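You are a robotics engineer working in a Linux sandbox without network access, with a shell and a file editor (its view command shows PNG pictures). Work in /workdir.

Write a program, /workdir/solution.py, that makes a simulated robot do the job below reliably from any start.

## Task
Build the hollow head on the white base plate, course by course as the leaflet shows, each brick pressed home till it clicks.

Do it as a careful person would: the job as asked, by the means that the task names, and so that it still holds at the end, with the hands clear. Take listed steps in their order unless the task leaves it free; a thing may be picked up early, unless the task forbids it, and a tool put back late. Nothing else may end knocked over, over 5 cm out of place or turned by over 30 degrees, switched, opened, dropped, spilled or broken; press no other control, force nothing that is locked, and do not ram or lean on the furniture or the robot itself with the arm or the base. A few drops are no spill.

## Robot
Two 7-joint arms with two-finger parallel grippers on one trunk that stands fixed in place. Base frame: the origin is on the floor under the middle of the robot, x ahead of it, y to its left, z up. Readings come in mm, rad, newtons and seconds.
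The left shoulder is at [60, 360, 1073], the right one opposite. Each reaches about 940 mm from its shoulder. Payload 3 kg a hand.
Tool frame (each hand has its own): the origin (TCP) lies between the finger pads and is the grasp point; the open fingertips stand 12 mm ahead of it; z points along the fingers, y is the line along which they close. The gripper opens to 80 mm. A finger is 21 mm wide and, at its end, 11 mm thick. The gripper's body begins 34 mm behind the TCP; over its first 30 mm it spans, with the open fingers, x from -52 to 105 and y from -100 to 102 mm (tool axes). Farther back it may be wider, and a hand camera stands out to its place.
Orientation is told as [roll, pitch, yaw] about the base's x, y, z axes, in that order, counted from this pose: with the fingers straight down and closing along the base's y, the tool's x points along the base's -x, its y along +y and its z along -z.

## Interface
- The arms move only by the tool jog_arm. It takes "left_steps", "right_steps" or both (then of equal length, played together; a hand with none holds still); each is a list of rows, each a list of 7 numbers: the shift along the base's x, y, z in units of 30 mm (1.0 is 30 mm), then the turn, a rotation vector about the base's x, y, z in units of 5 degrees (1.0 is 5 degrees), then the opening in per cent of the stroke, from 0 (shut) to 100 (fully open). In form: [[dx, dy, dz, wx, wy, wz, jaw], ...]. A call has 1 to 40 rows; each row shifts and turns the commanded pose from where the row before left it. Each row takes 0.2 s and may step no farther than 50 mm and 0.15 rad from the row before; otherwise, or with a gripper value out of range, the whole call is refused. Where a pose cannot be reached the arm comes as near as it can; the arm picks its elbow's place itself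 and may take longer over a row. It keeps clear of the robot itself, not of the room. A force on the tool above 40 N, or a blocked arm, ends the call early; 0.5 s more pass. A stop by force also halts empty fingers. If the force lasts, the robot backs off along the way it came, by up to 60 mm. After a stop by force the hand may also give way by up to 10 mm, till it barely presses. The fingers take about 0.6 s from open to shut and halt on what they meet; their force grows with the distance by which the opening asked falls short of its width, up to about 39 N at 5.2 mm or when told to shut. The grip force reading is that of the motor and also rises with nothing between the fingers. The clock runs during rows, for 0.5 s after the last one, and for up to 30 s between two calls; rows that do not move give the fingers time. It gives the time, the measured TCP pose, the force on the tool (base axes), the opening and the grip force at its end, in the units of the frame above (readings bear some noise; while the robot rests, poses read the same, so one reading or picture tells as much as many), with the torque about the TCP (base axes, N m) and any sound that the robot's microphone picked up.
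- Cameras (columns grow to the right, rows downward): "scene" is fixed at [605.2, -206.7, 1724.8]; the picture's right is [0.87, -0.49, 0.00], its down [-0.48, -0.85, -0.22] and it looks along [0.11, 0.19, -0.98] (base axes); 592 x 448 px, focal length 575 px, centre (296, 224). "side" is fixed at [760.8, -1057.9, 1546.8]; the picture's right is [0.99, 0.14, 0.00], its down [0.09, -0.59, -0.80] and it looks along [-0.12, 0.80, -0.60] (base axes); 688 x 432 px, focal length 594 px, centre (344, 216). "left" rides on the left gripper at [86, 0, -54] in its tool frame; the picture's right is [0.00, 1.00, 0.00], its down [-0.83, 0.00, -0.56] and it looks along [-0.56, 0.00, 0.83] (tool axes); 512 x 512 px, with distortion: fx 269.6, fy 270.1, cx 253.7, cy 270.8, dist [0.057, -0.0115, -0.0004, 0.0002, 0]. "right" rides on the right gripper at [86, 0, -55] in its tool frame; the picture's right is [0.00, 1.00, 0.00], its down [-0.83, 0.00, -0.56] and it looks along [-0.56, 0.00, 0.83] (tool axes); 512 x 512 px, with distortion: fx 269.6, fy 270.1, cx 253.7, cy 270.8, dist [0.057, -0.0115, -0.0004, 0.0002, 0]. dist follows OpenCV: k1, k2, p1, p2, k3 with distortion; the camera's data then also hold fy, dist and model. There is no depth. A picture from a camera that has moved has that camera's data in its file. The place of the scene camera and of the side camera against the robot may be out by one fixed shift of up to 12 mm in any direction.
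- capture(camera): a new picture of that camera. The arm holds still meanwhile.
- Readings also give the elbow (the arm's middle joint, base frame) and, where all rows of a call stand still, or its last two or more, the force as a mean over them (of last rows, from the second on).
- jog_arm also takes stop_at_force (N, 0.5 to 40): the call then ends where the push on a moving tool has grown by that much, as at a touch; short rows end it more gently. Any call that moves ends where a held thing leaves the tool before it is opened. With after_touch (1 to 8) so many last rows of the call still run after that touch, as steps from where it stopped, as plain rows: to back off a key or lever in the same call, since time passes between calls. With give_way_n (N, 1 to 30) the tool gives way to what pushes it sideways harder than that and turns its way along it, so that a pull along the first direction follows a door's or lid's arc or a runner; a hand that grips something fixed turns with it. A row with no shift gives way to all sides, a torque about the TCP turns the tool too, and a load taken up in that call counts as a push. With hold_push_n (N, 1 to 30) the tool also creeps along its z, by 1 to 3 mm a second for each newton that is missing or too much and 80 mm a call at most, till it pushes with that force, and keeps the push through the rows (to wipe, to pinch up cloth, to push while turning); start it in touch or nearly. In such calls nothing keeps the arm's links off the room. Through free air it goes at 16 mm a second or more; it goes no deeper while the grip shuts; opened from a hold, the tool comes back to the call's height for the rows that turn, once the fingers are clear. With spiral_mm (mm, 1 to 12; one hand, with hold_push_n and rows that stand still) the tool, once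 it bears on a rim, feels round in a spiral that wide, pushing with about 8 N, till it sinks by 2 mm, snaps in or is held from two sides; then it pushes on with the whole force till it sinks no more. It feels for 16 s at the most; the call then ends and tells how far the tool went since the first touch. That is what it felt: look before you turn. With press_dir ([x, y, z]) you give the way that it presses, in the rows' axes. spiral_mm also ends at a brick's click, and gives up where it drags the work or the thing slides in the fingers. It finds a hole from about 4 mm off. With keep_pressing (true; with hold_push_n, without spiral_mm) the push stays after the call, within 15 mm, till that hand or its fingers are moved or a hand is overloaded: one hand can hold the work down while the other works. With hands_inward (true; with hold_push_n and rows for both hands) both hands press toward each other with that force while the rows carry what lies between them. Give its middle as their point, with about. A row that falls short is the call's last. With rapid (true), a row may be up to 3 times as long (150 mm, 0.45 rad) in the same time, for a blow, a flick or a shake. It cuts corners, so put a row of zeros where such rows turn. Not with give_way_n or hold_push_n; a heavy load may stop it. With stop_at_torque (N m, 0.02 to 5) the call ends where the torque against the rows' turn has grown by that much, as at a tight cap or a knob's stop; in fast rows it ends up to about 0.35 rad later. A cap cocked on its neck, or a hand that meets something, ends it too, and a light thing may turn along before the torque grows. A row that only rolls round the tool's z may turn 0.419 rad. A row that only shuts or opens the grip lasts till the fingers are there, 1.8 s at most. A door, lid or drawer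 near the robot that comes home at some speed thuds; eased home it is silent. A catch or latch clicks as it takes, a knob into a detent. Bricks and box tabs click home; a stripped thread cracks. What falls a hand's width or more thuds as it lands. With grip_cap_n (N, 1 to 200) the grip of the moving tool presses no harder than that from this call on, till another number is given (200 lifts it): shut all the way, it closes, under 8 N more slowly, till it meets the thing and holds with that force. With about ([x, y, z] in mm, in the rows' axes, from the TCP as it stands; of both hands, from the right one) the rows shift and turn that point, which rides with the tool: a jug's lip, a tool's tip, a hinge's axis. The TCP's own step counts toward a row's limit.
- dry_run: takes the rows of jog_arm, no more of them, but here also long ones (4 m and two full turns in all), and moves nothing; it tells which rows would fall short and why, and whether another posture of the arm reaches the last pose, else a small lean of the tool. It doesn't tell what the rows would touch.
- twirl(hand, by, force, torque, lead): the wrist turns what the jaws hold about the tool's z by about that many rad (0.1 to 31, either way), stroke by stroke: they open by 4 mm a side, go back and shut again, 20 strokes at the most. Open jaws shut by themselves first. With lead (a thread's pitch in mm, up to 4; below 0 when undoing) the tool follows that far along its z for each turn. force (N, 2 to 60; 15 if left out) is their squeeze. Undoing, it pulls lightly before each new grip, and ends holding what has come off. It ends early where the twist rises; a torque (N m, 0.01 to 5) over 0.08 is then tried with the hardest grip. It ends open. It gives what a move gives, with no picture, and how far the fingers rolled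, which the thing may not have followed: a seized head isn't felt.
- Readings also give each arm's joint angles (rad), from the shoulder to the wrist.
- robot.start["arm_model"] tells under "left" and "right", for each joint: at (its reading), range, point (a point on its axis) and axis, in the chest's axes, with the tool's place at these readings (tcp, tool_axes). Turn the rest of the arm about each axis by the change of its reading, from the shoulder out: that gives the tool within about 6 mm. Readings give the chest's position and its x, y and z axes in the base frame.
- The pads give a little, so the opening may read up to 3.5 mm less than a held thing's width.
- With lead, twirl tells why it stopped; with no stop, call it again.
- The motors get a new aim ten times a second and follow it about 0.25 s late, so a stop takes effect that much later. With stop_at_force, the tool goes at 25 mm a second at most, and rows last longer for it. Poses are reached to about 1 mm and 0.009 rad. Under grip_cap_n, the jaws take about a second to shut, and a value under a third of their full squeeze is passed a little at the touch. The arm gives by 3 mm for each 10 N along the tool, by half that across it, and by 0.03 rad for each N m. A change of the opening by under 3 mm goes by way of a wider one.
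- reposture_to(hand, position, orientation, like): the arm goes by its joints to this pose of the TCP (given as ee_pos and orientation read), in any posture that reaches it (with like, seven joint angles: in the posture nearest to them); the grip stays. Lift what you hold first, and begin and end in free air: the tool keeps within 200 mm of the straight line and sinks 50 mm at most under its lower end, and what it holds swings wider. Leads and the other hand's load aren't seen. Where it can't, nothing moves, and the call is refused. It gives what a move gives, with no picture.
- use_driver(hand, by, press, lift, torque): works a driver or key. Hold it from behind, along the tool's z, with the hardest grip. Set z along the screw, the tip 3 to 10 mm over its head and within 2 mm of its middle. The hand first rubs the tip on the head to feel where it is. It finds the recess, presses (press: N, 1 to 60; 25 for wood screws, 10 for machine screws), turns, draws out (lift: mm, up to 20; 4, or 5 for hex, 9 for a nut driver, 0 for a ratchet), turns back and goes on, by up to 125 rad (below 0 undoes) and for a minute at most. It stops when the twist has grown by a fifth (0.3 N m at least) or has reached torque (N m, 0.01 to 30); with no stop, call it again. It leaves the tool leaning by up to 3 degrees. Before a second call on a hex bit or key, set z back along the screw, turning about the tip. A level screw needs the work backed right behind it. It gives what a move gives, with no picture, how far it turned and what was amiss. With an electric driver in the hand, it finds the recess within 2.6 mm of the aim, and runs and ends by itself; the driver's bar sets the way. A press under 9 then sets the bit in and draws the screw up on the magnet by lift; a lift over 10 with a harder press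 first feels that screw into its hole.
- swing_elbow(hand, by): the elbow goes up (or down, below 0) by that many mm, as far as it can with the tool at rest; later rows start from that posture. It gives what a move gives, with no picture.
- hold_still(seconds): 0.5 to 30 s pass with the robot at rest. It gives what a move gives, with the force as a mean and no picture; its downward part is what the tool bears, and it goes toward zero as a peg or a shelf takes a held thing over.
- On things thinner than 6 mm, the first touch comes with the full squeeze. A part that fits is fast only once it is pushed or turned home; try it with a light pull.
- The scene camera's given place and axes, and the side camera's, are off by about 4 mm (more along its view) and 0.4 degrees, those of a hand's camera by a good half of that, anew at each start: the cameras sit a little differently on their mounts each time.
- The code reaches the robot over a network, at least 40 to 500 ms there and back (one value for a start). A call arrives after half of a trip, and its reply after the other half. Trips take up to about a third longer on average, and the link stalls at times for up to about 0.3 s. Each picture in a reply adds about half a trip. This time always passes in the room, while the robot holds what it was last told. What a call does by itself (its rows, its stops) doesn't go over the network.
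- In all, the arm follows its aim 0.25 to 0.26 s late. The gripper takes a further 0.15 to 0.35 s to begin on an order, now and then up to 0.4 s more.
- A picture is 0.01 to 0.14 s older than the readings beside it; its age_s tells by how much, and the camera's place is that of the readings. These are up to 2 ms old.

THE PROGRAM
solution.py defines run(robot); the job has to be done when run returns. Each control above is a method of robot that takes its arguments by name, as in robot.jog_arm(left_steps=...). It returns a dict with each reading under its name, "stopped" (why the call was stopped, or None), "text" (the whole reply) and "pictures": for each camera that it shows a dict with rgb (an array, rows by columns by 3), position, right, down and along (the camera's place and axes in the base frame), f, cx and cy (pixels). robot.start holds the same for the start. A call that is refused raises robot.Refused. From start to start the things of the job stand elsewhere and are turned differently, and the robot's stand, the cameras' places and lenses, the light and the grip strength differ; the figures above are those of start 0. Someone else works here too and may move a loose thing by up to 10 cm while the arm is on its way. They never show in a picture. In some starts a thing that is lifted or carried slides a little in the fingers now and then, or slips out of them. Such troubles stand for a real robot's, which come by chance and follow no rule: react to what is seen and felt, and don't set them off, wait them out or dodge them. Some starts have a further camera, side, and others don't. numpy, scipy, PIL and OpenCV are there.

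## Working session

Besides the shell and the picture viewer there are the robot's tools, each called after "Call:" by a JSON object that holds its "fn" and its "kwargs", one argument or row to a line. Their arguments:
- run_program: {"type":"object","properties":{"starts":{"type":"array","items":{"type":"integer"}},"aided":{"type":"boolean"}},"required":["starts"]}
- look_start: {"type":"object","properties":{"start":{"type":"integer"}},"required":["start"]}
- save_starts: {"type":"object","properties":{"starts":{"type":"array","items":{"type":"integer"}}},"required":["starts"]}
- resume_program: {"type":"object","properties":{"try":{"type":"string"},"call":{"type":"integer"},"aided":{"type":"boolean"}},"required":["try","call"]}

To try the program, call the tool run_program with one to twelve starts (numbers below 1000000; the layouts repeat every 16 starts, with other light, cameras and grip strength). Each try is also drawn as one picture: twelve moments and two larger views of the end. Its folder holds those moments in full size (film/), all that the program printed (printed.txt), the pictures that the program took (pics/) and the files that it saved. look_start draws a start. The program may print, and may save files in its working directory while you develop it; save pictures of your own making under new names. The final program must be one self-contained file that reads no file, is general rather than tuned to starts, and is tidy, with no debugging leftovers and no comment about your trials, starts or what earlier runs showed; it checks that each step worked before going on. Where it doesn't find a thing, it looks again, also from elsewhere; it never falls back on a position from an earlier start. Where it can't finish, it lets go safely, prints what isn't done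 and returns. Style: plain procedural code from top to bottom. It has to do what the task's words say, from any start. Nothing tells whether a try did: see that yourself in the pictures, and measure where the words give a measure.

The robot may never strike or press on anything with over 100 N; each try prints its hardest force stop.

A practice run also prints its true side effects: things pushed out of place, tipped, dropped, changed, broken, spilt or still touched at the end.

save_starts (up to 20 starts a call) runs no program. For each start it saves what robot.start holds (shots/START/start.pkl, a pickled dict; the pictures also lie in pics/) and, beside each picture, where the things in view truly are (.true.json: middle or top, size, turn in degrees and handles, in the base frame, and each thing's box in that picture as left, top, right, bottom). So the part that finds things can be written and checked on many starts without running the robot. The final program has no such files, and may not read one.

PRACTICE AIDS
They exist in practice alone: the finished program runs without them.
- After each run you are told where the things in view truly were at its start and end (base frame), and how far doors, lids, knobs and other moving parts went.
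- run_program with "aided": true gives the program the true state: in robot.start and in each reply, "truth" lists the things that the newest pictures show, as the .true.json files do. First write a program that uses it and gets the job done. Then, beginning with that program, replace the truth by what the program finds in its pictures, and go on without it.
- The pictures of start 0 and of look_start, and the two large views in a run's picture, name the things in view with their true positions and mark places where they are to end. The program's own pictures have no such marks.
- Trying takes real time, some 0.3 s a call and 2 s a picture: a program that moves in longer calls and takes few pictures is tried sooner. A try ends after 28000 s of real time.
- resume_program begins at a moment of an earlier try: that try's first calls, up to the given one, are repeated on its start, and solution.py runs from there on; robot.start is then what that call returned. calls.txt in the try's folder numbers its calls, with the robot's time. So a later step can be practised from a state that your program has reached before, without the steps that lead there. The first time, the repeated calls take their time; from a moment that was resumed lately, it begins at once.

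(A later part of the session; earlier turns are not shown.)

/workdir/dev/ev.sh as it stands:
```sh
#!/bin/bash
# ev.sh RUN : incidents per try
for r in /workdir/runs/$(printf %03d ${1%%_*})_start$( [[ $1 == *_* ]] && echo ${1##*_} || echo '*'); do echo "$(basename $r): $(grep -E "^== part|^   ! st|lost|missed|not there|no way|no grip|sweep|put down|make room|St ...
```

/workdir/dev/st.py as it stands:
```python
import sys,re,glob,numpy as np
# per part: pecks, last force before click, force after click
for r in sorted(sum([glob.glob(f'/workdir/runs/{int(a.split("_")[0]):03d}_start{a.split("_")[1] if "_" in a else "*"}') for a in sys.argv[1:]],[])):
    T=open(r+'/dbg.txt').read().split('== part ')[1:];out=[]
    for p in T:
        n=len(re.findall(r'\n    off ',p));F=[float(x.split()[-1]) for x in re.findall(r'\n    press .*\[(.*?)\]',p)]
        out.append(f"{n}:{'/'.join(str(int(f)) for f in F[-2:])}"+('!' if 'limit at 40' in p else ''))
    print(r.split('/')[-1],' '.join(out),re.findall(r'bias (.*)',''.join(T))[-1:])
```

Call:
{"fn": "run_program", "kwargs": {
  "starts": [0,1,2,4,6,7,8,9,10,11,13,15]
}}

```text
start 0: the program ran to its end; ended at 955 s after 558 calls; force stops 0; side effects: none; picture: runs/021_start0/film.png
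truly, at the start (base frame, mm): white base plate middle [637.0, -100.0, 742.0], turned -43.0 degrees; black two-by-four brick middle [749.0, -267.0, 746.0], turned 108.0 degrees; yellow two-by-four brick middle [574.0, 106.0, 746.0], turned -97.0 degrees; black two-by-four brick middle [802.0, -309.0, 746.0], turned 10.0 degrees; black two-by-four brick middle [843.0, -155.0, 746.0], turned -121.0 degrees; black two-by-six brick middle [621.0, 29.0, 746.0], turned 50.0 degrees; black two-by-six brick middle [751.0, -168.0, 746.0], turned 50.0 degrees; black two-by-six brick middle [565.0, 179.0, 746.0], turned -21.0 degrees; black two-by-six brick middle [701.0, -219.0, 746.0], turned -48.0 degrees; black two-by-four brick middle [759.0, -70.0, 746.0], turned 102.0 degrees; black two-by-four brick middle [539.0, -11.0, 746.0], turned -159.0 degrees; black two-by-four brick middle [502.0, 87.0, 746.0], turned -3.0 degrees; yellow two-by-two brick middle [481.0, -37.0, 746.0], turned -175.0 degrees; black two-by-two brick middle [417.0, 108.0, 746.0], turned 137.0 degrees; yellow two-by-two brick middle [703.0, 6.0, 746.0], turned 82.0 degrees; black two-by-four brick middle [483.0, 38.0, 746.0], turned -59.0 degrees
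truly, at the end (base frame, mm): white base plate middle [631.0, -91.0, 742.0], turned -45.0 degrees; black two-by-four brick middle [614.0, -75.0, 768.0], turned -135.0 degrees; yellow two-by-four brick middle [614.0, -108.0, 749.0], turned 135.0 degrees; black two-by-four brick middle [614.0, -108.0, 778.0], turned -45.0 degrees; black two-by-four brick middle [648.0, -74.0, 778.0], turned 135.0 degrees; black two-by-six brick middle [608.0, -103.0, 758.0], turned -45.0 degrees; black two-by-six brick middle [654.0, -80.0, 758.0], turned -45.0 degrees; black two-by-six brick middle [642.0, -114.0, 758.0], turned 45.0 degrees; black two-by-six brick middle [620.0, -69.0, 758.0], turned 45.0 degrees; black two-by-four brick middle [648.0, -74.0, 749.0], turned -45.0 degrees; black two-by-four brick middle [614.0, -75.0, 749.0], turned -135.0 degrees; black two-by-four brick middle [648.0, -108.0, 768.0], turned 45.0 degrees; yellow two-by-two brick middle [625.0, -120.0, 768.0], turned -135.0 degrees; black two-by-two brick middle [614.0, -108.0, 768.0], turned 45.0 degrees; yellow two-by-two brick middle [603.0, -97.0, 768.0], turned 135.0 degrees; black two-by-four brick middle [648.0, -74.0, 768.0], turned 135.0 degrees
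18 of 18 bricks are pressed home.

start 1: the program ran to its end; ended at 1298 s after 682 calls; force stops 0; side effects: none; picture: runs/021_start1/film.png
truly, at the start (base frame, mm): white base plate middle [624.0, -20.0, 742.0], turned -94.0 degrees; black two-by-four brick middle [633.0, -123.0, 746.0], turned 144.0 degrees; yellow two-by-four brick middle [673.0, 248.0, 746.0], turned 109.0 degrees; black two-by-four brick middle [556.0, -195.0, 746.0], turned -41.0 degrees; black two-by-four brick middle [759.0, -246.0, 746.0], turned 17.0 degrees; black two-by-six brick middle [740.0, 67.0, 746.0], turned 102.0 degrees; black two-by-six brick middle [724.0, -8.0, 746.0], turned -24.0 degrees; black two-by-six brick middle [808.0, 274.0, 746.0], turned -172.0 degrees; black two-by-six brick middle [560.0, -112.0, 746.0], turned 157.0 degrees; black two-by-four brick middle [810.0, -65.0, 746.0], turned 116.0 degrees; black two-by-four brick middle [648.0, 139.0, 746.0], turned -119.0 degrees; black two-by-four brick middle [758.0, 155.0, 746.0], turned -179.0 degrees; yellow two-by-two brick middle [562.0, 151.0, 746.0], turned -134.0 degrees; black two-by-two brick middle [591.0, 269.0, 746.0], turned -89.0 degrees; yellow two-by-two brick middle [689.0, -177.0, 746.0], turned -163.0 degrees; black two-by-four brick middle [580.0, 211.0, 746.0], turned 21.0 degrees
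truly, at the end (base frame, mm): white base plate middle [622.0, -11.0, 742.0], turned -95.0 degrees; yellow two-by-four brick middle [598.0, -9.0, 749.0], turned 85.0 degrees; black two-by-four brick middle [624.0, 13.0, 749.0], turned -5.0 degrees; black two-by-four brick middle [624.0, 13.0, 768.0], turned -5.0 degrees; black two-by-six brick middle [632.0, 13.0, 758.0], turned -5.0 degrees; black two-by-six brick middle [646.0, -21.0, 758.0], turned 85.0 degrees; black two-by-six brick middle [612.0, -34.0, 758.0], turned 175.0 degrees; black two-by-six brick middle [599.0, -1.0, 758.0], turned -95.0 degrees; black two-by-four brick middle [620.0, -35.0, 768.0], turned 175.0 degrees; black two-by-four brick middle [646.0, -13.0, 768.0], turned -95.0 degrees; black two-by-four brick middle [598.0, -9.0, 778.0], turned -95.0 degrees; yellow two-by-two brick middle [597.0, -25.0, 768.0], turned 175.0 degrees; black two-by-two brick middle [598.0, -9.0, 768.0], turned -95.0 degrees; black two-by-four brick middle [620.0, -35.0, 749.0], turned -5.0 degrees; black two-by-four brick middle [646.0, -13.0, 778.0], turned -95.0 degrees; yellow two-by-three brick middle [625.0, 17.0, 778.0], turned 85.0 degrees
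18 of 18 bricks are pressed home.

start 2: the program ran to its end; ended at 1017 s after 546 calls; force stops 0; side effects: none; picture: runs/021_start2/film.png
truly, at the start (base frame, mm): white base plate middle [676.0, 111.0, 742.0], turned -44.0 degrees; black two-by-four brick middle [853.0, -32.0, 746.0], turned 103.0 degrees; yellow two-by-four brick middle [587.0, 403.0, 746.0], turned 112.0 degrees; black two-by-four brick middle [778.0, -110.0, 746.0], turned 27.0 degrees; black two-by-four brick middle [866.0, -205.0, 746.0], turned 31.0 degrees; black two-by-six brick middle [609.0, 307.0, 746.0], turned 60.0 degrees; black two-by-six brick middle [749.0, 13.0, 746.0], turned -137.0 degrees; black two-by-six brick middle [668.0, 351.0, 746.0], turned 160.0 degrees; black two-by-six brick middle [654.0, 16.0, 746.0], turned -48.0 degrees; black two-by-four brick middle [871.0, 79.0, 746.0], turned 14.0 degrees; black two-by-four brick middle [650.0, 213.0, 746.0], turned -139.0 degrees; black two-by-four brick middle [547.0, 259.0, 746.0], turned -71.0 degrees; yellow two-by-two brick middle [459.0, 164.0, 746.0], turned -28.0 degrees; black two-by-two brick middle [403.0, 249.0, 746.0], turned 164.0 degrees; yellow two-by-two brick middle [763.0, -40.0, 746.0], turned 29.0 degrees; black two-by-four brick middle [538.0, 178.0, 746.0], turned 66.0 degrees
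truly, at the end (base frame, mm): white base plate middle [671.0, 114.0, 742.0], turned -44.0 degrees; black two-by-four brick middle [688.0, 97.0, 768.0], turned -134.0 degrees; yellow two-by-four brick middle [654.0, 96.0, 749.0], turned 136.0 degrees; black two-by-four brick middle [654.0, 96.0, 778.0], turned -44.0 degrees; black two-by-four brick middle [866.0, -205.0, 746.0], turned 31.0 degrees; black two-by-six brick middle [659.0, 136.0, 758.0], turned 46.0 degrees; black two-by-six brick middle [693.0, 125.0, 758.0], turned 136.0 degrees; black two-by-six brick middle [682.0, 91.0, 758.0], turned -134.0 degrees; black two-by-six brick middle [648.0, 102.0, 758.0], turned -44.0 degrees; black two-by-four brick middle [654.0, 130.0, 768.0], turned 46.0 degrees; black two-by-four brick middle [687.0, 131.0, 749.0], turned 136.0 degrees; black two-by-four brick middle [688.0, 97.0, 749.0], turned 46.0 degrees; yellow two-by-two brick middle [642.0, 108.0, 768.0], turned 46.0 degrees; yellow two-by-two brick middle [666.0, 85.0, 768.0], turned 136.0 degrees; black two-by-four brick middle [653.0, 130.0, 749.0], turned 46.0 degrees; black two-by-four brick middle [687.0, 131.0, 768.0], turned -44.0 degrees
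Stopped: no black 2 x 4 brick could be taken.
15 of 18 bricks are pressed home.

start 4: the program ran to its end; ended at 963 s after 586 calls; force stops 5, the hardest at 40 N; side effects: none; picture: runs/021_start4/film.png
truly, at the start (base frame, mm): white base plate middle [512.0, 103.0, 742.0], turned 30.0 degrees; black two-by-four brick middle [670.0, -91.0, 746.0], turned -62.0 degrees; yellow two-by-four brick middle [489.0, 255.0, 746.0], turned -35.0 degrees; black two-by-four brick middle [641.0, -157.0, 746.0], turned 3.0 degrees; black two-by-four brick middle [744.0, -102.0, 746.0], turned -171.0 degrees; black two-by-six brick middle [570.0, 269.0, 746.0], turned 164.0 degrees; black two-by-six brick middle [524.0, -34.0, 746.0], turned -30.0 degrees; black two-by-six brick middle [538.0, 386.0, 746.0], turned 117.0 degrees; black two-by-six brick middle [597.0, -59.0, 746.0], turned 147.0 degrees; black two-by-four brick middle [696.0, 15.0, 746.0], turned 121.0 degrees; black two-by-four brick middle [542.0, 211.0, 746.0], turned -75.0 degrees; black two-by-four brick middle [405.0, 310.0, 746.0], turned 43.0 degrees; yellow two-by-two brick middle [423.0, 136.0, 746.0], turned -19.0 degrees; black two-by-two brick middle [341.0, 193.0, 746.0], turned -32.0 degrees; yellow two-by-two brick middle [660.0, 88.0, 746.0], turned 138.0 degrees; black two-by-four brick middle [403.0, 201.0, 746.0], turned -49.0 degrees
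truly, at the end (base frame, mm): white base plate middle [564.0, 83.0, 742.0], turned 28.0 degrees; black two-by-four brick middle [553.0, 105.0, 768.0], turned 28.0 degrees; yellow two-by-four brick middle [575.0, 62.0, 749.0], turned 28.0 degrees; black two-by-four brick middle [585.0, 95.0, 749.0], turned -62.0 degrees; black two-by-four brick middle [585.0, 95.0, 768.0], turned 118.0 degrees; black two-by-six brick middle [589.0, 88.0, 758.0], turned 118.0 degrees; black two-by-six brick middle [568.0, 58.0, 758.0], turned 28.0 degrees; black two-by-six brick middle [539.0, 79.0, 758.0], turned 118.0 degrees; black two-by-six brick middle [560.0, 108.0, 758.0], turned -152.0 degrees; black two-by-four brick middle [543.0, 72.0, 749.0], turned 118.0 degrees; black two-by-four brick middle [553.0, 105.0, 749.0], turned 28.0 degrees; black two-by-four brick middle [543.0, 72.0, 768.0], turned -62.0 degrees; yellow two-by-two brick middle [590.0, 70.0, 768.0], turned -62.0 degrees; black two-by-two brick middle [575.0, 62.0, 768.0], turned 28.0 degrees; yellow two-by-two brick middle [561.0, 55.0, 768.0], turned 118.0 degrees; black two-by-four brick middle [575.0, 62.0, 778.0], turned 28.0 degrees
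Stopped: no black 2 x 4 brick could be taken.
15 of 18 bricks are pressed home.

start 6: the program ran to its end; ended at 816 s after 526 calls; force stops 0; side effects: none; picture: runs/021_start6/film.png
truly, at the start (base frame, mm): white base plate middle [552.0, -12.0, 742.0], turned 1.0 degrees; black two-by-four brick middle [647.0, -246.0, 746.0], turned 56.0 degrees; yellow two-by-four brick middle [385.0, 182.0, 746.0], turned 166.0 degrees; black two-by-four brick middle [745.0, -191.0, 746.0], turned -1.0 degrees; black two-by-four brick middle [837.0, -224.0, 746.0], turned -129.0 degrees; black two-by-six brick middle [511.0, 155.0, 746.0], turned -119.0 degrees; black two-by-six brick middle [619.0, -182.0, 746.0], turned -47.0 degrees; black two-by-six brick middle [445.0, 158.0, 746.0], turned 33.0 degrees; black two-by-six brick middle [517.0, -171.0, 746.0], turned -44.0 degrees; black two-by-four brick middle [665.0, -121.0, 746.0], turned 16.0 degrees; black two-by-four brick middle [403.0, 3.0, 746.0], turned 112.0 degrees; black two-by-four brick middle [424.0, -62.0, 746.0], turned -20.0 degrees; yellow two-by-two brick middle [372.0, -29.0, 746.0], turned -41.0 degrees; black two-by-two brick middle [316.0, 36.0, 746.0], turned 154.0 degrees; yellow two-by-two brick middle [664.0, -50.0, 746.0], turned -11.0 degrees; black two-by-four brick middle [380.0, 68.0, 746.0], turned -49.0 degrees
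truly, at the end (base frame, mm): white base plate middle [551.0, -8.0, 742.0], turned -4.0 degrees; black two-by-four brick middle [527.0, -6.0, 768.0], turned 86.0 degrees; yellow two-by-four brick middle [550.0, -32.0, 749.0], turned 176.0 degrees; black two-by-four brick middle [575.0, -9.0, 768.0], turned 86.0 degrees; black two-by-four brick middle [553.0, 16.0, 778.0], turned 177.0 degrees; black two-by-six brick middle [561.0, 16.0, 758.0], turned 176.0 degrees; black two-by-six brick middle [575.0, -17.0, 758.0], turned 86.0 degrees; black two-by-six brick middle [528.0, 2.0, 758.0], turned 86.0 degrees; black two-by-six brick middle [542.0, -31.0, 758.0], turned -4.0 degrees; black two-by-four brick middle [575.0, -9.0, 749.0], turned 86.0 degrees; black two-by-four brick middle [527.0, -6.0, 749.0], turned 86.0 degrees; black two-by-four brick middle [553.0, 16.0, 749.0], turned -4.0 degrees; yellow two-by-two brick middle [566.0, -33.0, 768.0], turned -4.0 degrees; black two-by-two brick middle [550.0, -32.0, 768.0], turned 86.0 degrees; yellow two-by-two brick middle [534.0, -31.0, 768.0], turned 87.0 degrees; black two-by-four brick middle [553.0, 16.0, 768.0], turned 177.0 degrees
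18 of 18 bricks are pressed home.

start 7: the program ran to its end; ended at 939 s after 566 calls; force stops 0; side effects: none; picture: runs/021_start7/film.png
truly, at the start (base frame, mm): white base plate middle [552.0, 0.0, 742.0], turned 139.0 degrees; black two-by-four brick middle [686.0, -207.0, 746.0], turned 136.0 degrees; yellow two-by-four brick middle [462.0, 208.0, 746.0], turned 55.0 degrees; black two-by-four brick middle [738.0, -192.0, 746.0], turned -117.0 degrees; black two-by-four brick middle [620.0, -80.0, 746.0], turned 55.0 degrees; black two-by-six brick middle [556.0, 173.0, 746.0], turned -7.0 degrees; black two-by-six brick middle [690.0, 33.0, 746.0], turned -45.0 degrees; black two-by-six brick middle [514.0, 278.0, 746.0], turned 166.0 degrees; black two-by-six brick middle [513.0, -91.0, 746.0], turned 85.0 degrees; black two-by-four brick middle [706.0, -134.0, 746.0], turned 132.0 degrees; black two-by-four brick middle [452.0, 116.0, 746.0], turned -127.0 degrees; black two-by-four brick middle [591.0, 213.0, 746.0], turned -32.0 degrees; yellow two-by-two brick middle [510.0, 102.0, 746.0], turned -66.0 degrees; black two-by-two brick middle [308.0, 159.0, 746.0], turned -70.0 degrees; yellow two-by-two brick middle [708.0, -70.0, 746.0], turned -121.0 degrees; black two-by-four brick middle [380.0, 218.0, 746.0], turned -33.0 degrees
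truly, at the end (base frame, mm): white base plate middle [554.0, 1.0, 742.0], turned 142.0 degrees; black two-by-four brick middle [573.0, -13.0, 768.0], turned -128.0 degrees; yellow two-by-four brick middle [540.0, -17.0, 749.0], turned -38.0 degrees; black two-by-four brick middle [569.0, 20.0, 778.0], turned -38.0 degrees; black two-by-four brick middle [569.0, 20.0, 749.0], turned 142.0 degrees; black two-by-six brick middle [540.0, 23.0, 758.0], turned 52.0 degrees; black two-by-six brick middle [575.0, 15.0, 758.0], turned -38.0 degrees; black two-by-six brick middle [568.0, -20.0, 758.0], turned -128.0 degrees; black two-by-six brick middle [533.0, -12.0, 758.0], turned 142.0 degrees; black two-by-four brick middle [569.0, 20.0, 768.0], turned 142.0 degrees; black two-by-four brick middle [535.0, 16.0, 749.0], turned -128.0 degrees; black two-by-four brick middle [536.0, 16.0, 768.0], turned 52.0 degrees; yellow two-by-two brick middle [527.0, -8.0, 768.0], turned 52.0 degrees; black two-by-two brick middle [540.0, -17.0, 768.0], turned -38.0 degrees; yellow two-by-two brick middle [552.0, -27.0, 768.0], turned -38.0 degrees; black two-by-four brick middle [540.0, -17.0, 778.0], turned -38.0 degrees
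18 of 18 bricks are pressed home.

start 8: the program ran to its end; ended at 1168 s after 593 calls; force stops 0; side effects: none; picture: runs/021_start8/film.png
truly, at the start (base frame, mm): white base plate middle [654.0, -65.0, 742.0], turned -54.0 degrees; black two-by-four brick middle [746.0, -252.0, 746.0], turned 140.0 degrees; yellow two-by-four brick middle [503.0, 127.0, 746.0], turned 83.0 degrees; black two-by-four brick middle [730.0, -208.0, 746.0], turned 51.0 degrees; black two-by-four brick middle [804.0, -265.0, 746.0], turned 170.0 degrees; black two-by-six brick middle [568.0, 148.0, 746.0], turned 28.0 degrees; black two-by-six brick middle [727.0, -139.0, 746.0], turned 68.0 degrees; black two-by-six brick middle [554.0, 241.0, 746.0], turned -57.0 degrees; black two-by-six brick middle [674.0, -232.0, 746.0], turned -177.0 degrees; black two-by-four brick middle [816.0, -177.0, 746.0], turned 130.0 degrees; black two-by-four brick middle [501.0, -24.0, 746.0], turned -29.0 degrees; black two-by-four brick middle [585.0, 77.0, 746.0], turned -171.0 degrees; yellow two-by-two brick middle [525.0, 80.0, 746.0], turned -44.0 degrees; black two-by-two brick middle [507.0, 202.0, 746.0], turned -82.0 degrees; yellow two-by-two brick middle [785.0, -113.0, 746.0], turned -38.0 degrees; black two-by-four brick middle [525.0, 12.0, 746.0], turned -45.0 degrees
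truly, at the end (base frame, mm): white base plate middle [652.0, -64.0, 742.0], turned -54.0 degrees; black two-by-four brick middle [638.0, -44.0, 768.0], turned -144.0 degrees; yellow two-by-four brick middle [632.0, -78.0, 749.0], turned -54.0 degrees; black two-by-four brick middle [666.0, -83.0, 749.0], turned 36.0 degrees; black two-by-four brick middle [666.0, -83.0, 768.0], turned -144.0 degrees; black two-by-six brick middle [659.0, -88.0, 758.0], turned 36.0 degrees; black two-by-six brick middle [628.0, -71.0, 758.0], turned -54.0 degrees; black two-by-six brick middle [644.0, -40.0, 758.0], turned -144.0 degrees; black two-by-six brick middle [676.0, -56.0, 758.0], turned 126.0 degrees; black two-by-four brick middle [671.0, -50.0, 768.0], turned 126.0 degrees; black two-by-four brick middle [638.0, -44.0, 749.0], turned 36.0 degrees; black two-by-four brick middle [632.0, -78.0, 778.0], turned 126.0 degrees; yellow two-by-two brick middle [642.0, -91.0, 768.0], turned -54.0 degrees; black two-by-two brick middle [632.0, -78.0, 768.0], turned 126.0 degrees; yellow two-by-two brick middle [623.0, -65.0, 768.0], turned -54.0 degrees; black two-by-four brick middle [671.0, -50.0, 749.0], turned -54.0 degrees
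18 of 18 bricks are pressed home.

start 9: the program ran to its end; ended at 927 s after 520 calls; force stops 0; side effects: none; picture: runs/021_start9/film.png
truly, at the start (base frame, mm): white base plate middle [659.0, 127.0, 742.0], turned -47.0 degrees; black two-by-four brick middle [747.0, -21.0, 746.0], turned 150.0 degrees; yellow two-by-four brick middle [559.0, 362.0, 746.0], turned 161.0 degrees; black two-by-four brick middle [841.0, -94.0, 746.0], turned -170.0 degrees; black two-by-four brick middle [802.0, -54.0, 746.0], turned 27.0 degrees; black two-by-six brick middle [613.0, 318.0, 746.0], turned -162.0 degrees; black two-by-six brick middle [722.0, 56.0, 746.0], turned -93.0 degrees; black two-by-six brick middle [517.0, 419.0, 746.0], turned -174.0 degrees; black two-by-six brick middle [660.0, 5.0, 746.0], turned -49.0 degrees; black two-by-four brick middle [795.0, 130.0, 746.0], turned -140.0 degrees; black two-by-four brick middle [599.0, 45.0, 746.0], turned 152.0 degrees; black two-by-four brick middle [551.0, 167.0, 746.0], turned -74.0 degrees; yellow two-by-two brick middle [458.0, 204.0, 746.0], turned -119.0 degrees; black two-by-two brick middle [551.0, 301.0, 746.0], turned -149.0 degrees; yellow two-by-two brick middle [761.0, 197.0, 746.0], turned 66.0 degrees; black two-by-four brick middle [508.0, 226.0, 746.0], turned 62.0 degrees
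truly, at the end (base frame, mm): white base plate middle [655.0, 128.0, 742.0], turned -49.0 degrees; black two-by-four brick middle [673.0, 144.0, 768.0], turned 131.0 degrees; yellow two-by-four brick middle [637.0, 112.0, 749.0], turned 131.0 degrees; black two-by-four brick middle [637.0, 112.0, 778.0], turned 131.0 degrees; black two-by-four brick middle [694.0, 75.0, 748.0], turned -37.0 degrees; black two-by-six brick middle [665.0, 105.0, 758.0], turned -138.0 degrees; black two-by-six brick middle [632.0, 118.0, 758.0], turned -49.0 degrees; black two-by-six brick middle [645.0, 151.0, 758.0], turned -139.0 degrees; black two-by-six brick middle [678.0, 138.0, 758.0], turned -49.0 degrees; black two-by-four brick middle [671.0, 110.0, 749.0], turned -138.0 degrees; yellow two-by-two brick middle [626.0, 124.0, 768.0], turned -49.0 degrees; black two-by-two brick middle [637.0, 112.0, 768.0], turned 131.0 degrees; yellow two-by-two brick middle [647.0, 100.0, 768.0], turned 131.0 degrees; black two-by-four brick middle [639.0, 146.0, 768.0], turned 41.0 degrees; black two-by-four brick middle [671.0, 110.0, 768.0], turned -138.0 degrees; yellow two-by-three brick middle [625.0, 240.0, 746.0], turned -98.0 degrees
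Stopped: no black 2 x 4 brick could be taken.
15 of 18 bricks are pressed home.

start 10: the program ran to its end; ended at 1034 s after 577 calls; force stops 1, the hardest at 40 N; side effects: none; picture: runs/021_start10/film.png
truly, at the start (base frame, mm): white base plate middle [591.0, -85.0, 742.0], turned -66.0 degrees; black two-by-four brick middle [785.0, -89.0, 746.0], turned 100.0 degrees; yellow two-by-four brick middle [347.0, 102.0, 746.0], turned -78.0 degrees; black two-by-four brick middle [693.0, -262.0, 746.0], turned -144.0 degrees; black two-by-four brick middle [734.0, -220.0, 746.0], turned -38.0 degrees; black two-by-six brick middle [559.0, 118.0, 746.0], turned -33.0 degrees; black two-by-six brick middle [690.0, -173.0, 746.0], turned -48.0 degrees; black two-by-six brick middle [512.0, 185.0, 746.0], turned 51.0 degrees; black two-by-six brick middle [649.0, -234.0, 746.0], turned 28.0 degrees; black two-by-four brick middle [772.0, -13.0, 746.0], turned 109.0 degrees; black two-by-four brick middle [494.0, 2.0, 746.0], turned 148.0 degrees; black two-by-four brick middle [514.0, 61.0, 746.0], turned -18.0 degrees; yellow two-by-two brick middle [421.0, 4.0, 746.0], turned 13.0 degrees; black two-by-two brick middle [438.0, 195.0, 746.0], turned -135.0 degrees; yellow two-by-two brick middle [727.0, -144.0, 746.0], turned -127.0 degrees; black two-by-four brick middle [463.0, 129.0, 746.0], turned -32.0 degrees
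truly, at the end (base frame, mm): white base plate middle [590.0, -89.0, 742.0], turned -67.0 degrees; black two-by-four brick middle [600.0, -111.0, 749.0], turned 23.0 degrees; yellow two-by-four brick middle [568.0, -98.0, 749.0], turned -67.0 degrees; black two-by-four brick middle [581.0, -67.0, 768.0], turned -157.0 degrees; black two-by-four brick middle [612.0, -79.0, 768.0], turned 113.0 degrees; black two-by-six brick middle [588.0, -63.0, 758.0], turned 23.0 degrees; black two-by-six brick middle [565.0, -91.0, 758.0], turned 113.0 degrees; black two-by-six brick middle [616.0, -87.0, 758.0], turned 113.0 degrees; black two-by-six brick middle [592.0, -114.0, 758.0], turned 23.0 degrees; black two-by-four brick middle [612.0, -79.0, 778.0], turned -67.0 degrees; black two-by-four brick middle [612.0, -79.0, 749.0], turned -67.0 degrees; black two-by-four brick middle [581.0, -67.0, 749.0], turned 23.0 degrees; yellow two-by-two brick middle [574.0, -113.0, 768.0], turned 23.0 degrees; black two-by-two brick middle [568.0, -98.0, 768.0], turned -67.0 degrees; yellow two-by-two brick middle [562.0, -83.0, 768.0], turned -157.0 degrees; black two-by-four brick middle [568.0, -98.0, 778.0], turned 113.0 degrees
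18 of 18 bricks are pressed home.

start 11: the program ran to its end; ended at 991 s after 523 calls; force stops 0; side effects: none; picture: runs/021_start11/film.png
truly, at the start (base frame, mm): white base plate middle [602.0, 28.0, 742.0], turned 165.0 degrees; black two-by-four brick middle [661.0, -249.0, 746.0], turned -30.0 degrees; yellow two-by-four brick middle [360.0, 275.0, 746.0], turned -50.0 degrees; black two-by-four brick middle [704.0, -202.0, 746.0], turned -53.0 degrees; black two-by-four brick middle [727.0, -27.0, 746.0], turned 120.0 degrees; black two-by-six brick middle [521.0, 186.0, 746.0], turned 107.0 degrees; black two-by-six brick middle [649.0, -98.0, 746.0], turned -41.0 degrees; black two-by-six brick middle [454.0, 330.0, 746.0], turned 169.0 degrees; black two-by-six brick middle [585.0, -166.0, 746.0], turned -31.0 degrees; black two-by-four brick middle [766.0, -81.0, 746.0], turned 46.0 degrees; black two-by-four brick middle [407.0, 9.0, 746.0], turned -178.0 degrees; black two-by-four brick middle [468.0, 219.0, 746.0], turned -53.0 degrees; yellow two-by-two brick middle [404.0, 72.0, 746.0], turned 109.0 degrees; black two-by-two brick middle [423.0, 196.0, 746.0], turned 26.0 degrees; yellow two-by-two brick middle [614.0, -123.0, 746.0], turned -138.0 degrees; black two-by-four brick middle [327.0, 113.0, 746.0], turned 27.0 degrees
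truly, at the end (base frame, mm): white base plate middle [600.0, 28.0, 742.0], turned 166.0 degrees; black two-by-four brick middle [594.0, 5.0, 778.0], turned -14.0 degrees; yellow two-by-four brick middle [594.0, 5.0, 749.0], turned -14.0 degrees; black two-by-four brick middle [623.0, 23.0, 768.0], turned -104.0 degrees; black two-by-four brick middle [577.0, 34.0, 768.0], turned 76.0 degrees; black two-by-six brick middle [587.0, 7.0, 758.0], turned 166.0 degrees; black two-by-six brick middle [614.0, 50.0, 758.0], turned -14.0 degrees; black two-by-six brick middle [622.0, 15.0, 758.0], turned 76.0 degrees; black two-by-six brick middle [579.0, 42.0, 758.0], turned -104.0 degrees; black two-by-four brick middle [606.0, 52.0, 768.0], turned -14.0 degrees; black two-by-four brick middle [577.0, 34.0, 749.0], turned -104.0 degrees; yellow two-by-two brick middle [610.0, 1.0, 768.0], turned 76.0 degrees; black two-by-two brick middle [594.0, 5.0, 768.0], turned 76.0 degrees; yellow two-by-two brick middle [579.0, 9.0, 768.0], turned 166.0 degrees; black two-by-four brick middle [623.0, 23.0, 749.0], turned -104.0 degrees; black two-by-four brick middle [273.0, 211.0, 746.0], turned 151.0 degrees
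Stopped: no black 2 x 4 brick could be taken.
15 of 18 bricks are pressed home.

start 13: the program ran to its end; ended at 59 s after 20 calls; force stops 0; side effects: none; picture: runs/021_start13/film.png
truly, at the start (base frame, mm): white base plate middle [336.0, -324.0, 742.0], turned 135.0 degrees; black two-by-four brick middle [433.0, -635.0, 746.0], turned -172.0 degrees; yellow two-by-four brick middle [475.0, -113.0, 746.0], turned -11.0 degrees; black two-by-four brick middle [352.0, -564.0, 746.0], turned -46.0 degrees; black two-by-four brick middle [438.0, -572.0, 746.0], turned -40.0 degrees; black two-by-six brick middle [576.0, -191.0, 746.0], turned -30.0 degrees; black two-by-six brick middle [470.0, -392.0, 746.0], turned -77.0 degrees; black two-by-six brick middle [525.0, -84.0, 746.0], turned 113.0 degrees; black two-by-six brick middle [393.0, -507.0, 746.0], turned -51.0 degrees; black two-by-four brick middle [463.0, -527.0, 746.0], turned -171.0 degrees; black two-by-four brick middle [398.0, -197.0, 746.0], turned -66.0 degrees; black two-by-four brick middle [501.0, -172.0, 746.0], turned -79.0 degrees; yellow two-by-two brick middle [295.0, -176.0, 746.0], turned -85.0 degrees; black two-by-two brick middle [351.0, -59.0, 746.0], turned -67.0 degrees; yellow two-by-two brick middle [341.0, -471.0, 746.0], turned 73.0 degrees; black two-by-four brick middle [404.0, -111.0, 746.0], turned -88.0 degrees
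truly, at the end (base frame, mm): white base plate middle [336.0, -324.0, 742.0], turned 135.0 degrees; black two-by-four brick middle [433.0, -635.0, 746.0], turned -172.0 degrees; yellow two-by-four brick middle [475.0, -113.0, 746.0], turned -11.0 degrees; black two-by-four brick middle [352.0, -564.0, 746.0], turned -46.0 degrees; black two-by-four brick middle [438.0, -572.0, 746.0], turned -40.0 degrees; black two-by-six brick middle [576.0, -191.0, 746.0], turned -30.0 degrees; black two-by-six brick middle [470.0, -392.0, 746.0], turned -77.0 degrees; black two-by-six brick middle [525.0, -84.0, 746.0], turned 113.0 degrees; black two-by-six brick middle [393.0, -507.0, 746.0], turned -51.0 degrees; black two-by-four brick middle [463.0, -527.0, 746.0], turned -171.0 degrees; black two-by-four brick middle [398.0, -197.0, 746.0], turned -66.0 degrees; black two-by-four brick middle [501.0, -172.0, 746.0], turned -79.0 degrees; yellow two-by-two brick middle [295.0, -176.0, 746.0], turned -85.0 degrees; black two-by-two brick middle [351.0, -59.0, 746.0], turned -67.0 degrees; yellow two-by-two brick middle [341.0, -471.0, 746.0], turned 73.0 degrees; black two-by-four brick middle [404.0, -111.0, 746.0], turned -88.0 degrees
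Stopped: the base plate was not found.
0 of 18 bricks are pressed home.

start 15: the program ran to its end; ended at 833 s after 514 calls; force stops 0; side effects: none; picture: runs/021_start15/film.png
truly, at the start (base frame, mm): white base plate middle [570.0, 83.0, 742.0], turned 36.0 degrees; black two-by-four brick middle [716.0, -119.0, 746.0], turned 122.0 degrees; yellow two-by-four brick middle [509.0, 387.0, 746.0], turned -55.0 degrees; black two-by-four brick middle [794.0, -141.0, 746.0], turned -166.0 degrees; black two-by-four brick middle [868.0, 32.0, 746.0], turned -109.0 degrees; black two-by-six brick middle [631.0, 257.0, 746.0], turned -4.0 degrees; black two-by-six brick middle [684.0, 130.0, 746.0], turned 48.0 degrees; black two-by-six brick middle [555.0, 346.0, 746.0], turned 32.0 degrees; black two-by-six brick middle [662.0, -52.0, 746.0], turned 120.0 degrees; black two-by-four brick middle [779.0, -33.0, 746.0], turned 90.0 degrees; black two-by-four brick middle [571.0, 230.0, 746.0], turned -12.0 degrees; black two-by-four brick middle [496.0, 242.0, 746.0], turned -16.0 degrees; yellow two-by-two brick middle [446.0, 218.0, 746.0], turned -114.0 degrees; black two-by-two brick middle [456.0, 342.0, 746.0], turned 10.0 degrees; yellow two-by-two brick middle [631.0, 14.0, 746.0], turned 93.0 degrees; black two-by-four brick middle [493.0, 142.0, 746.0], turned -40.0 degrees
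truly, at the end (base frame, mm): white base plate middle [563.0, 86.0, 742.0], turned 38.0 degrees; black two-by-four brick middle [582.0, 101.0, 768.0], turned 128.0 degrees; yellow two-by-four brick middle [577.0, 67.0, 749.0], turned 38.0 degrees; black two-by-four brick middle [548.0, 105.0, 778.0], turned -142.0 degrees; black two-by-four brick middle [577.0, 67.0, 778.0], turned 38.0 degrees; black two-by-six brick middle [539.0, 78.0, 758.0], turned -52.0 degrees; black two-by-six brick middle [571.0, 62.0, 758.0], turned 38.0 degrees; black two-by-six brick middle [587.0, 94.0, 758.0], turned -52.0 degrees; black two-by-six brick middle [554.0, 110.0, 758.0], turned -142.0 degrees; black two-by-four brick middle [544.0, 71.0, 768.0], turned 128.0 degrees; black two-by-four brick middle [544.0, 71.0, 749.0], turned -52.0 degrees; black two-by-four brick middle [582.0, 101.0, 749.0], turned -52.0 degrees; yellow two-by-two brick middle [590.0, 77.0, 768.0], turned -142.0 degrees; black two-by-two brick middle [577.0, 67.0, 768.0], turned 38.0 degrees; yellow two-by-two brick middle [565.0, 57.0, 768.0], turned 38.0 degrees; black two-by-four brick middle [548.0, 105.0, 749.0], turned 38.0 degrees
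18 of 18 bricks are pressed home.
```

```bash
cd /workdir/dev; ./ev.sh 21; python3 st.py 21 | cut -c1-220; grep -v "^   plate" ../runs/021_start13/dbg.txt | cut -c1-200 | head -40
```

```text
021_start0: short short short [2] short short [4] short [7] gone gone gone gone gone   sweep short short short short [8] short [9] short short [10] short short short [12] short short [14] short [15] put short [17] 18 of 18 bricks are pressed home. 
021_start1: [0] put [3] short short [4] put touch short [6] put [7] put [10] put [13] short put [14] put [15] put [17] 18 of 18 bricks are pressed home. 
021_start10: short [1] short [2] short [3] F40c [4] short [6] short put [7]   sweep short short short [9] short [10] short short [12] short short short [13] short [15] put [17]   sweep put short short 18 of 18 bricks are pressed home. 
021_start11: short short [0] short short [1] gone gone gone gone gone short short short [3] short short [4] short short short [5] short [8] short put short short short short [9] short put [10] short short short put short short short short [11] short [13]   sweep short [14] short short short put short short [15] gone   sweep short short short short short short   sweep short short gone   sweep short short short gone Stopped: no black 2 x 4 brick could be taken. short 15 of 18 bricks are pressed home. 
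021_start13: short short short short short short short short short Stopped: the base plate was not found. 0 of 18 bricks are pressed home. 
021_start15: short [1] short [3] short [9] put [10] put [14] put [15] put [17] 18 of 18 bricks are pressed home. 
021_start2: [0] short [2] short [8] short [9] put [10] put short [11] short [12] put short short [13] short [14] gone gone gone gone gone short gone short gone short gone   sweep short gone short gone short gone short gone short gone short gone short gone   sweep short short gone short short short put short short [15] gone gone   sweep short gone gone   sweep short short gone gone   sweep short short gone short gone Stopped: no black 2 x 4 brick could be taken. short 15 of 18 bricks are pressed home. 
021_start4: [1] F40c [2] short F40c [6] put [7] F40c [9] F40c [10] short put F40c [13] short [15] put touch put put put put put put touch put put put put put put put Stopped: no black 2 x 4 brick could be taken. 15 of 18 bricks are pressed home. 
021_start6: [1] short [7]   sweep short [8] short [9] short [15] put [17] 18 of 18 bricks are pressed home. 
021_start7: short short [0] short [5] short short [6] short [7] put short [8] put short short short [9] put short [10] short short put short short short short    ! stopped in row 14 (left hand): the held thing left the tool; the commanded pose is now the measured one None short   lost it short [13] short [14] short [15] short put short [17] short 18 of 18 bricks are pressed home. 
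021_start8: short short [0] short short [3] short short put short touch short short put touch [4] put touch short [7]   sweep put short short [8] short [14] put [15]   sweep short    ! stopped in row 15 (right hand): the held thing left the tool; the commanded pose is now the measured one None short   lost it   sweep [17] 18 of 18 bricks are pressed home. 
021_start9: [0] short [2] short short [3] short short [6] short short [7]   sweep short [8] short short [9] short short short [12] put [14] short short put short short    ! stopped in row 17 (left hand): the held thing left the tool; the commanded pose is now the measured one None   lost it short put short [15]   sweep short short short short short   sweep short short short short short short short   sweep short short short short short short short Stopped: no black 2 x 4 brick could be taken. short 15 of 18 bricks are pressed home. 
021_start0 3:17/20 3:19/25 5:21/26 3:17/21 2:23/29 5:19/26 2:33/35 5:24/27 6:19/25 9:24/29 5:24/27 10:10/17 6:9/14 3:5/13 7:21/26 6:22/28 7:9/12 2:7/12 ['[-0.2   0.11]']
021_start1 3:21/30 7:23/28 2:16/22 2:16/22 54:17/21 2:21/26 2:22/26 8:21/29 3:24/26 2:28/33 6:22/27 4:8/13 3:10/16 6:13/18 2:25/29 3:23/28 2:10/14 6:9/15 ['[-0.14  0.06]']
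021_start10 2:17/20 6:24/30 11:23/27 3:22/25! 6:20/23 5:26/32 2:24/26 5:29/34 2:23/27 4:23/25 15:15/20 4:12/16 3:10/13 7:6/12 3:23/23 4:24/25 4:10/15 8:9/16 ['[-0.22  0.11]']
021_start11 2:15/22 4:21/26 5:23/30 2:21/29 5:22/27 4:21/24 2:21/28 3:23/29 4:16/24 6:24/31 5:23/30 4:12/16 6:10/15 4:11/15 3:25/27 0: ['[-0.03 -0.01]']
021_start13  []
021_start15 3:17/22 4:18/24 4:24/29 3:20/24 2:15/20 3:19/22 4:24/30 3:24/29 2:20/23 2:18/22 6:23/30 2:10/15 9:10/15 4:10/18 2:24/30 2:15/21 5:10/14 6:10/14 ['[-0.23 -0.15]']
021_start2 14:18/20 5:21/26 2:16/21 3:20/27 3:17/21 4:22/24 3:22/27 2:25/30 4:21/26 2:22/26 9:27/31 3:7/12 2:7/14 10:9/15 5:22/26 0: ['[-0.05  0.13]']
021_start4 3:17/19 2:21/0! 10:18/30! 2:21/26 2:16/20 3:22/26 4:21/27 2:22/2! 2:25/29 5:21/26! 3:24/1! 5:7/13 2:9/15 4:11/18 6:21/26 0: ['[-0.05 -0.06]']
021_start6 4:17/22 9:17/22 2:25/29 5:14/21 7:22/30 2:21/26 2:23/28 2:16/21 8:23/27 4:20/26 3:21/28 4:10/16 6:10/15 4:11/17 2:18/23 3:21/27 4:10/15 7:9/13 ['[-0.4  -0.18]']
021_start7 5:19/24 7:19/24 2:23/31 7:15/21 3:16/21 3:22/27 5:23/27 3:21/26 5:18/22 2:22/27 2:23/27 2:6/12 3:9/13 3:10/16 7:23/26 2:17/21 4:10/15 7:9/14 ['[-0.3  -0.04]']
021_start8 2:21/26 3:21/27 3:20/25 2:20/27 5:16/20 6:21/25 2:28/29 2:21/25 3:21/26 4:22/27 3:22/27 3:9/14 8:12/20 4:11/15 9:21/26 3:22/24 4:7/13 2:9/15 ['[-0.15 -0.13]']
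021_start9 5:17/22 2:22/27 3:16/22 3:20/25 3:19/20 3:21/25 3:24/28 3:20/27 5:22/28 4:22/25 2:20/24 4:9/11 5:8/14 5:12/18 3:23/29 0: ['[-0.07 -0.03]']
  picture 3 scene
  picture 4 side
   short [ -0.49 -91.19  -6.8    0.    -0.    -0.13] t: 16.2
left_ee_pos: [344.2, -259.1, 1059.8]
left_orientation: [-0.003, -0.003, -1.063]
left_ft_force: [1.1, -0.2, 1.0]
left_ft_torque: [-0.04, 0.03, -0.02]
left_opening: 80.0
left_grip_force: 0.0
left_joint angles: [0.909, 0.436, 0.284, 1.515, -0.124, 1.206, 0.148]
left_elbow: [168.6, 184.4, 1326.5]
left hand out of reach, approached as far as the arm can: row 20 (row 20: the arm would meet the o
   short [  5.9  -81.8   -6.7    0.     0.     1.06] t: 17.4
left_ee_pos: [344.1, -259.1, 1059.7]
left_orientation: [-0.003, -0.003, -1.052]
left_ft_force: [0.4, 0.4, 0.2]
left_ft_torque: [-0.01, 0.01, -0.04]
left_opening: 80.0
left_grip_force: 0.1
left_joint angles: [0.909, 0.435, 0.283, 1.517, -0.124, 1.203, 0.159]
left_elbow: [168.6, 184.4, 1326.5]
left hand out of reach, approached as far as the arm can: row 1 (row 1: the arm would meet the othe
   short [-11.51 -88.72  -6.7    0.    -0.    -1.34] t: 18.6
left_ee_pos: [344.2, -259.1, 1059.7]
left_orientation: [-0.003, -0.003, -1.052]
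left_ft_force: [-1.2, 0.8, 0.9]
left_ft_torque: [0.0, -0.02, -0.01]
left_opening: 80.0
left_grip_force: 0.0
left_joint angles: [0.909, 0.435, 0.283, 1.517, -0.124, 1.203, 0.159]
left_elbow: [168.6, 184.4, 1326.5]
left hand out of reach, approached as far as the arm can: row 1 (row 1: the arm would meet the othe
  picture 9 scene
  picture 10 side
   short [  1.11 -92.29  -6.3   -0.     0.    -0.13] t: 33.5
left_ee_pos: [342.6, -258.0, 1059.3]
left_orientation: [0.005, 0.001, -1.056]
left_ft_force: [0.8, 1.3, -0.5]
left_ft_torque: [0.01, 0.0, -0.03]
left_opening: 80.0
```

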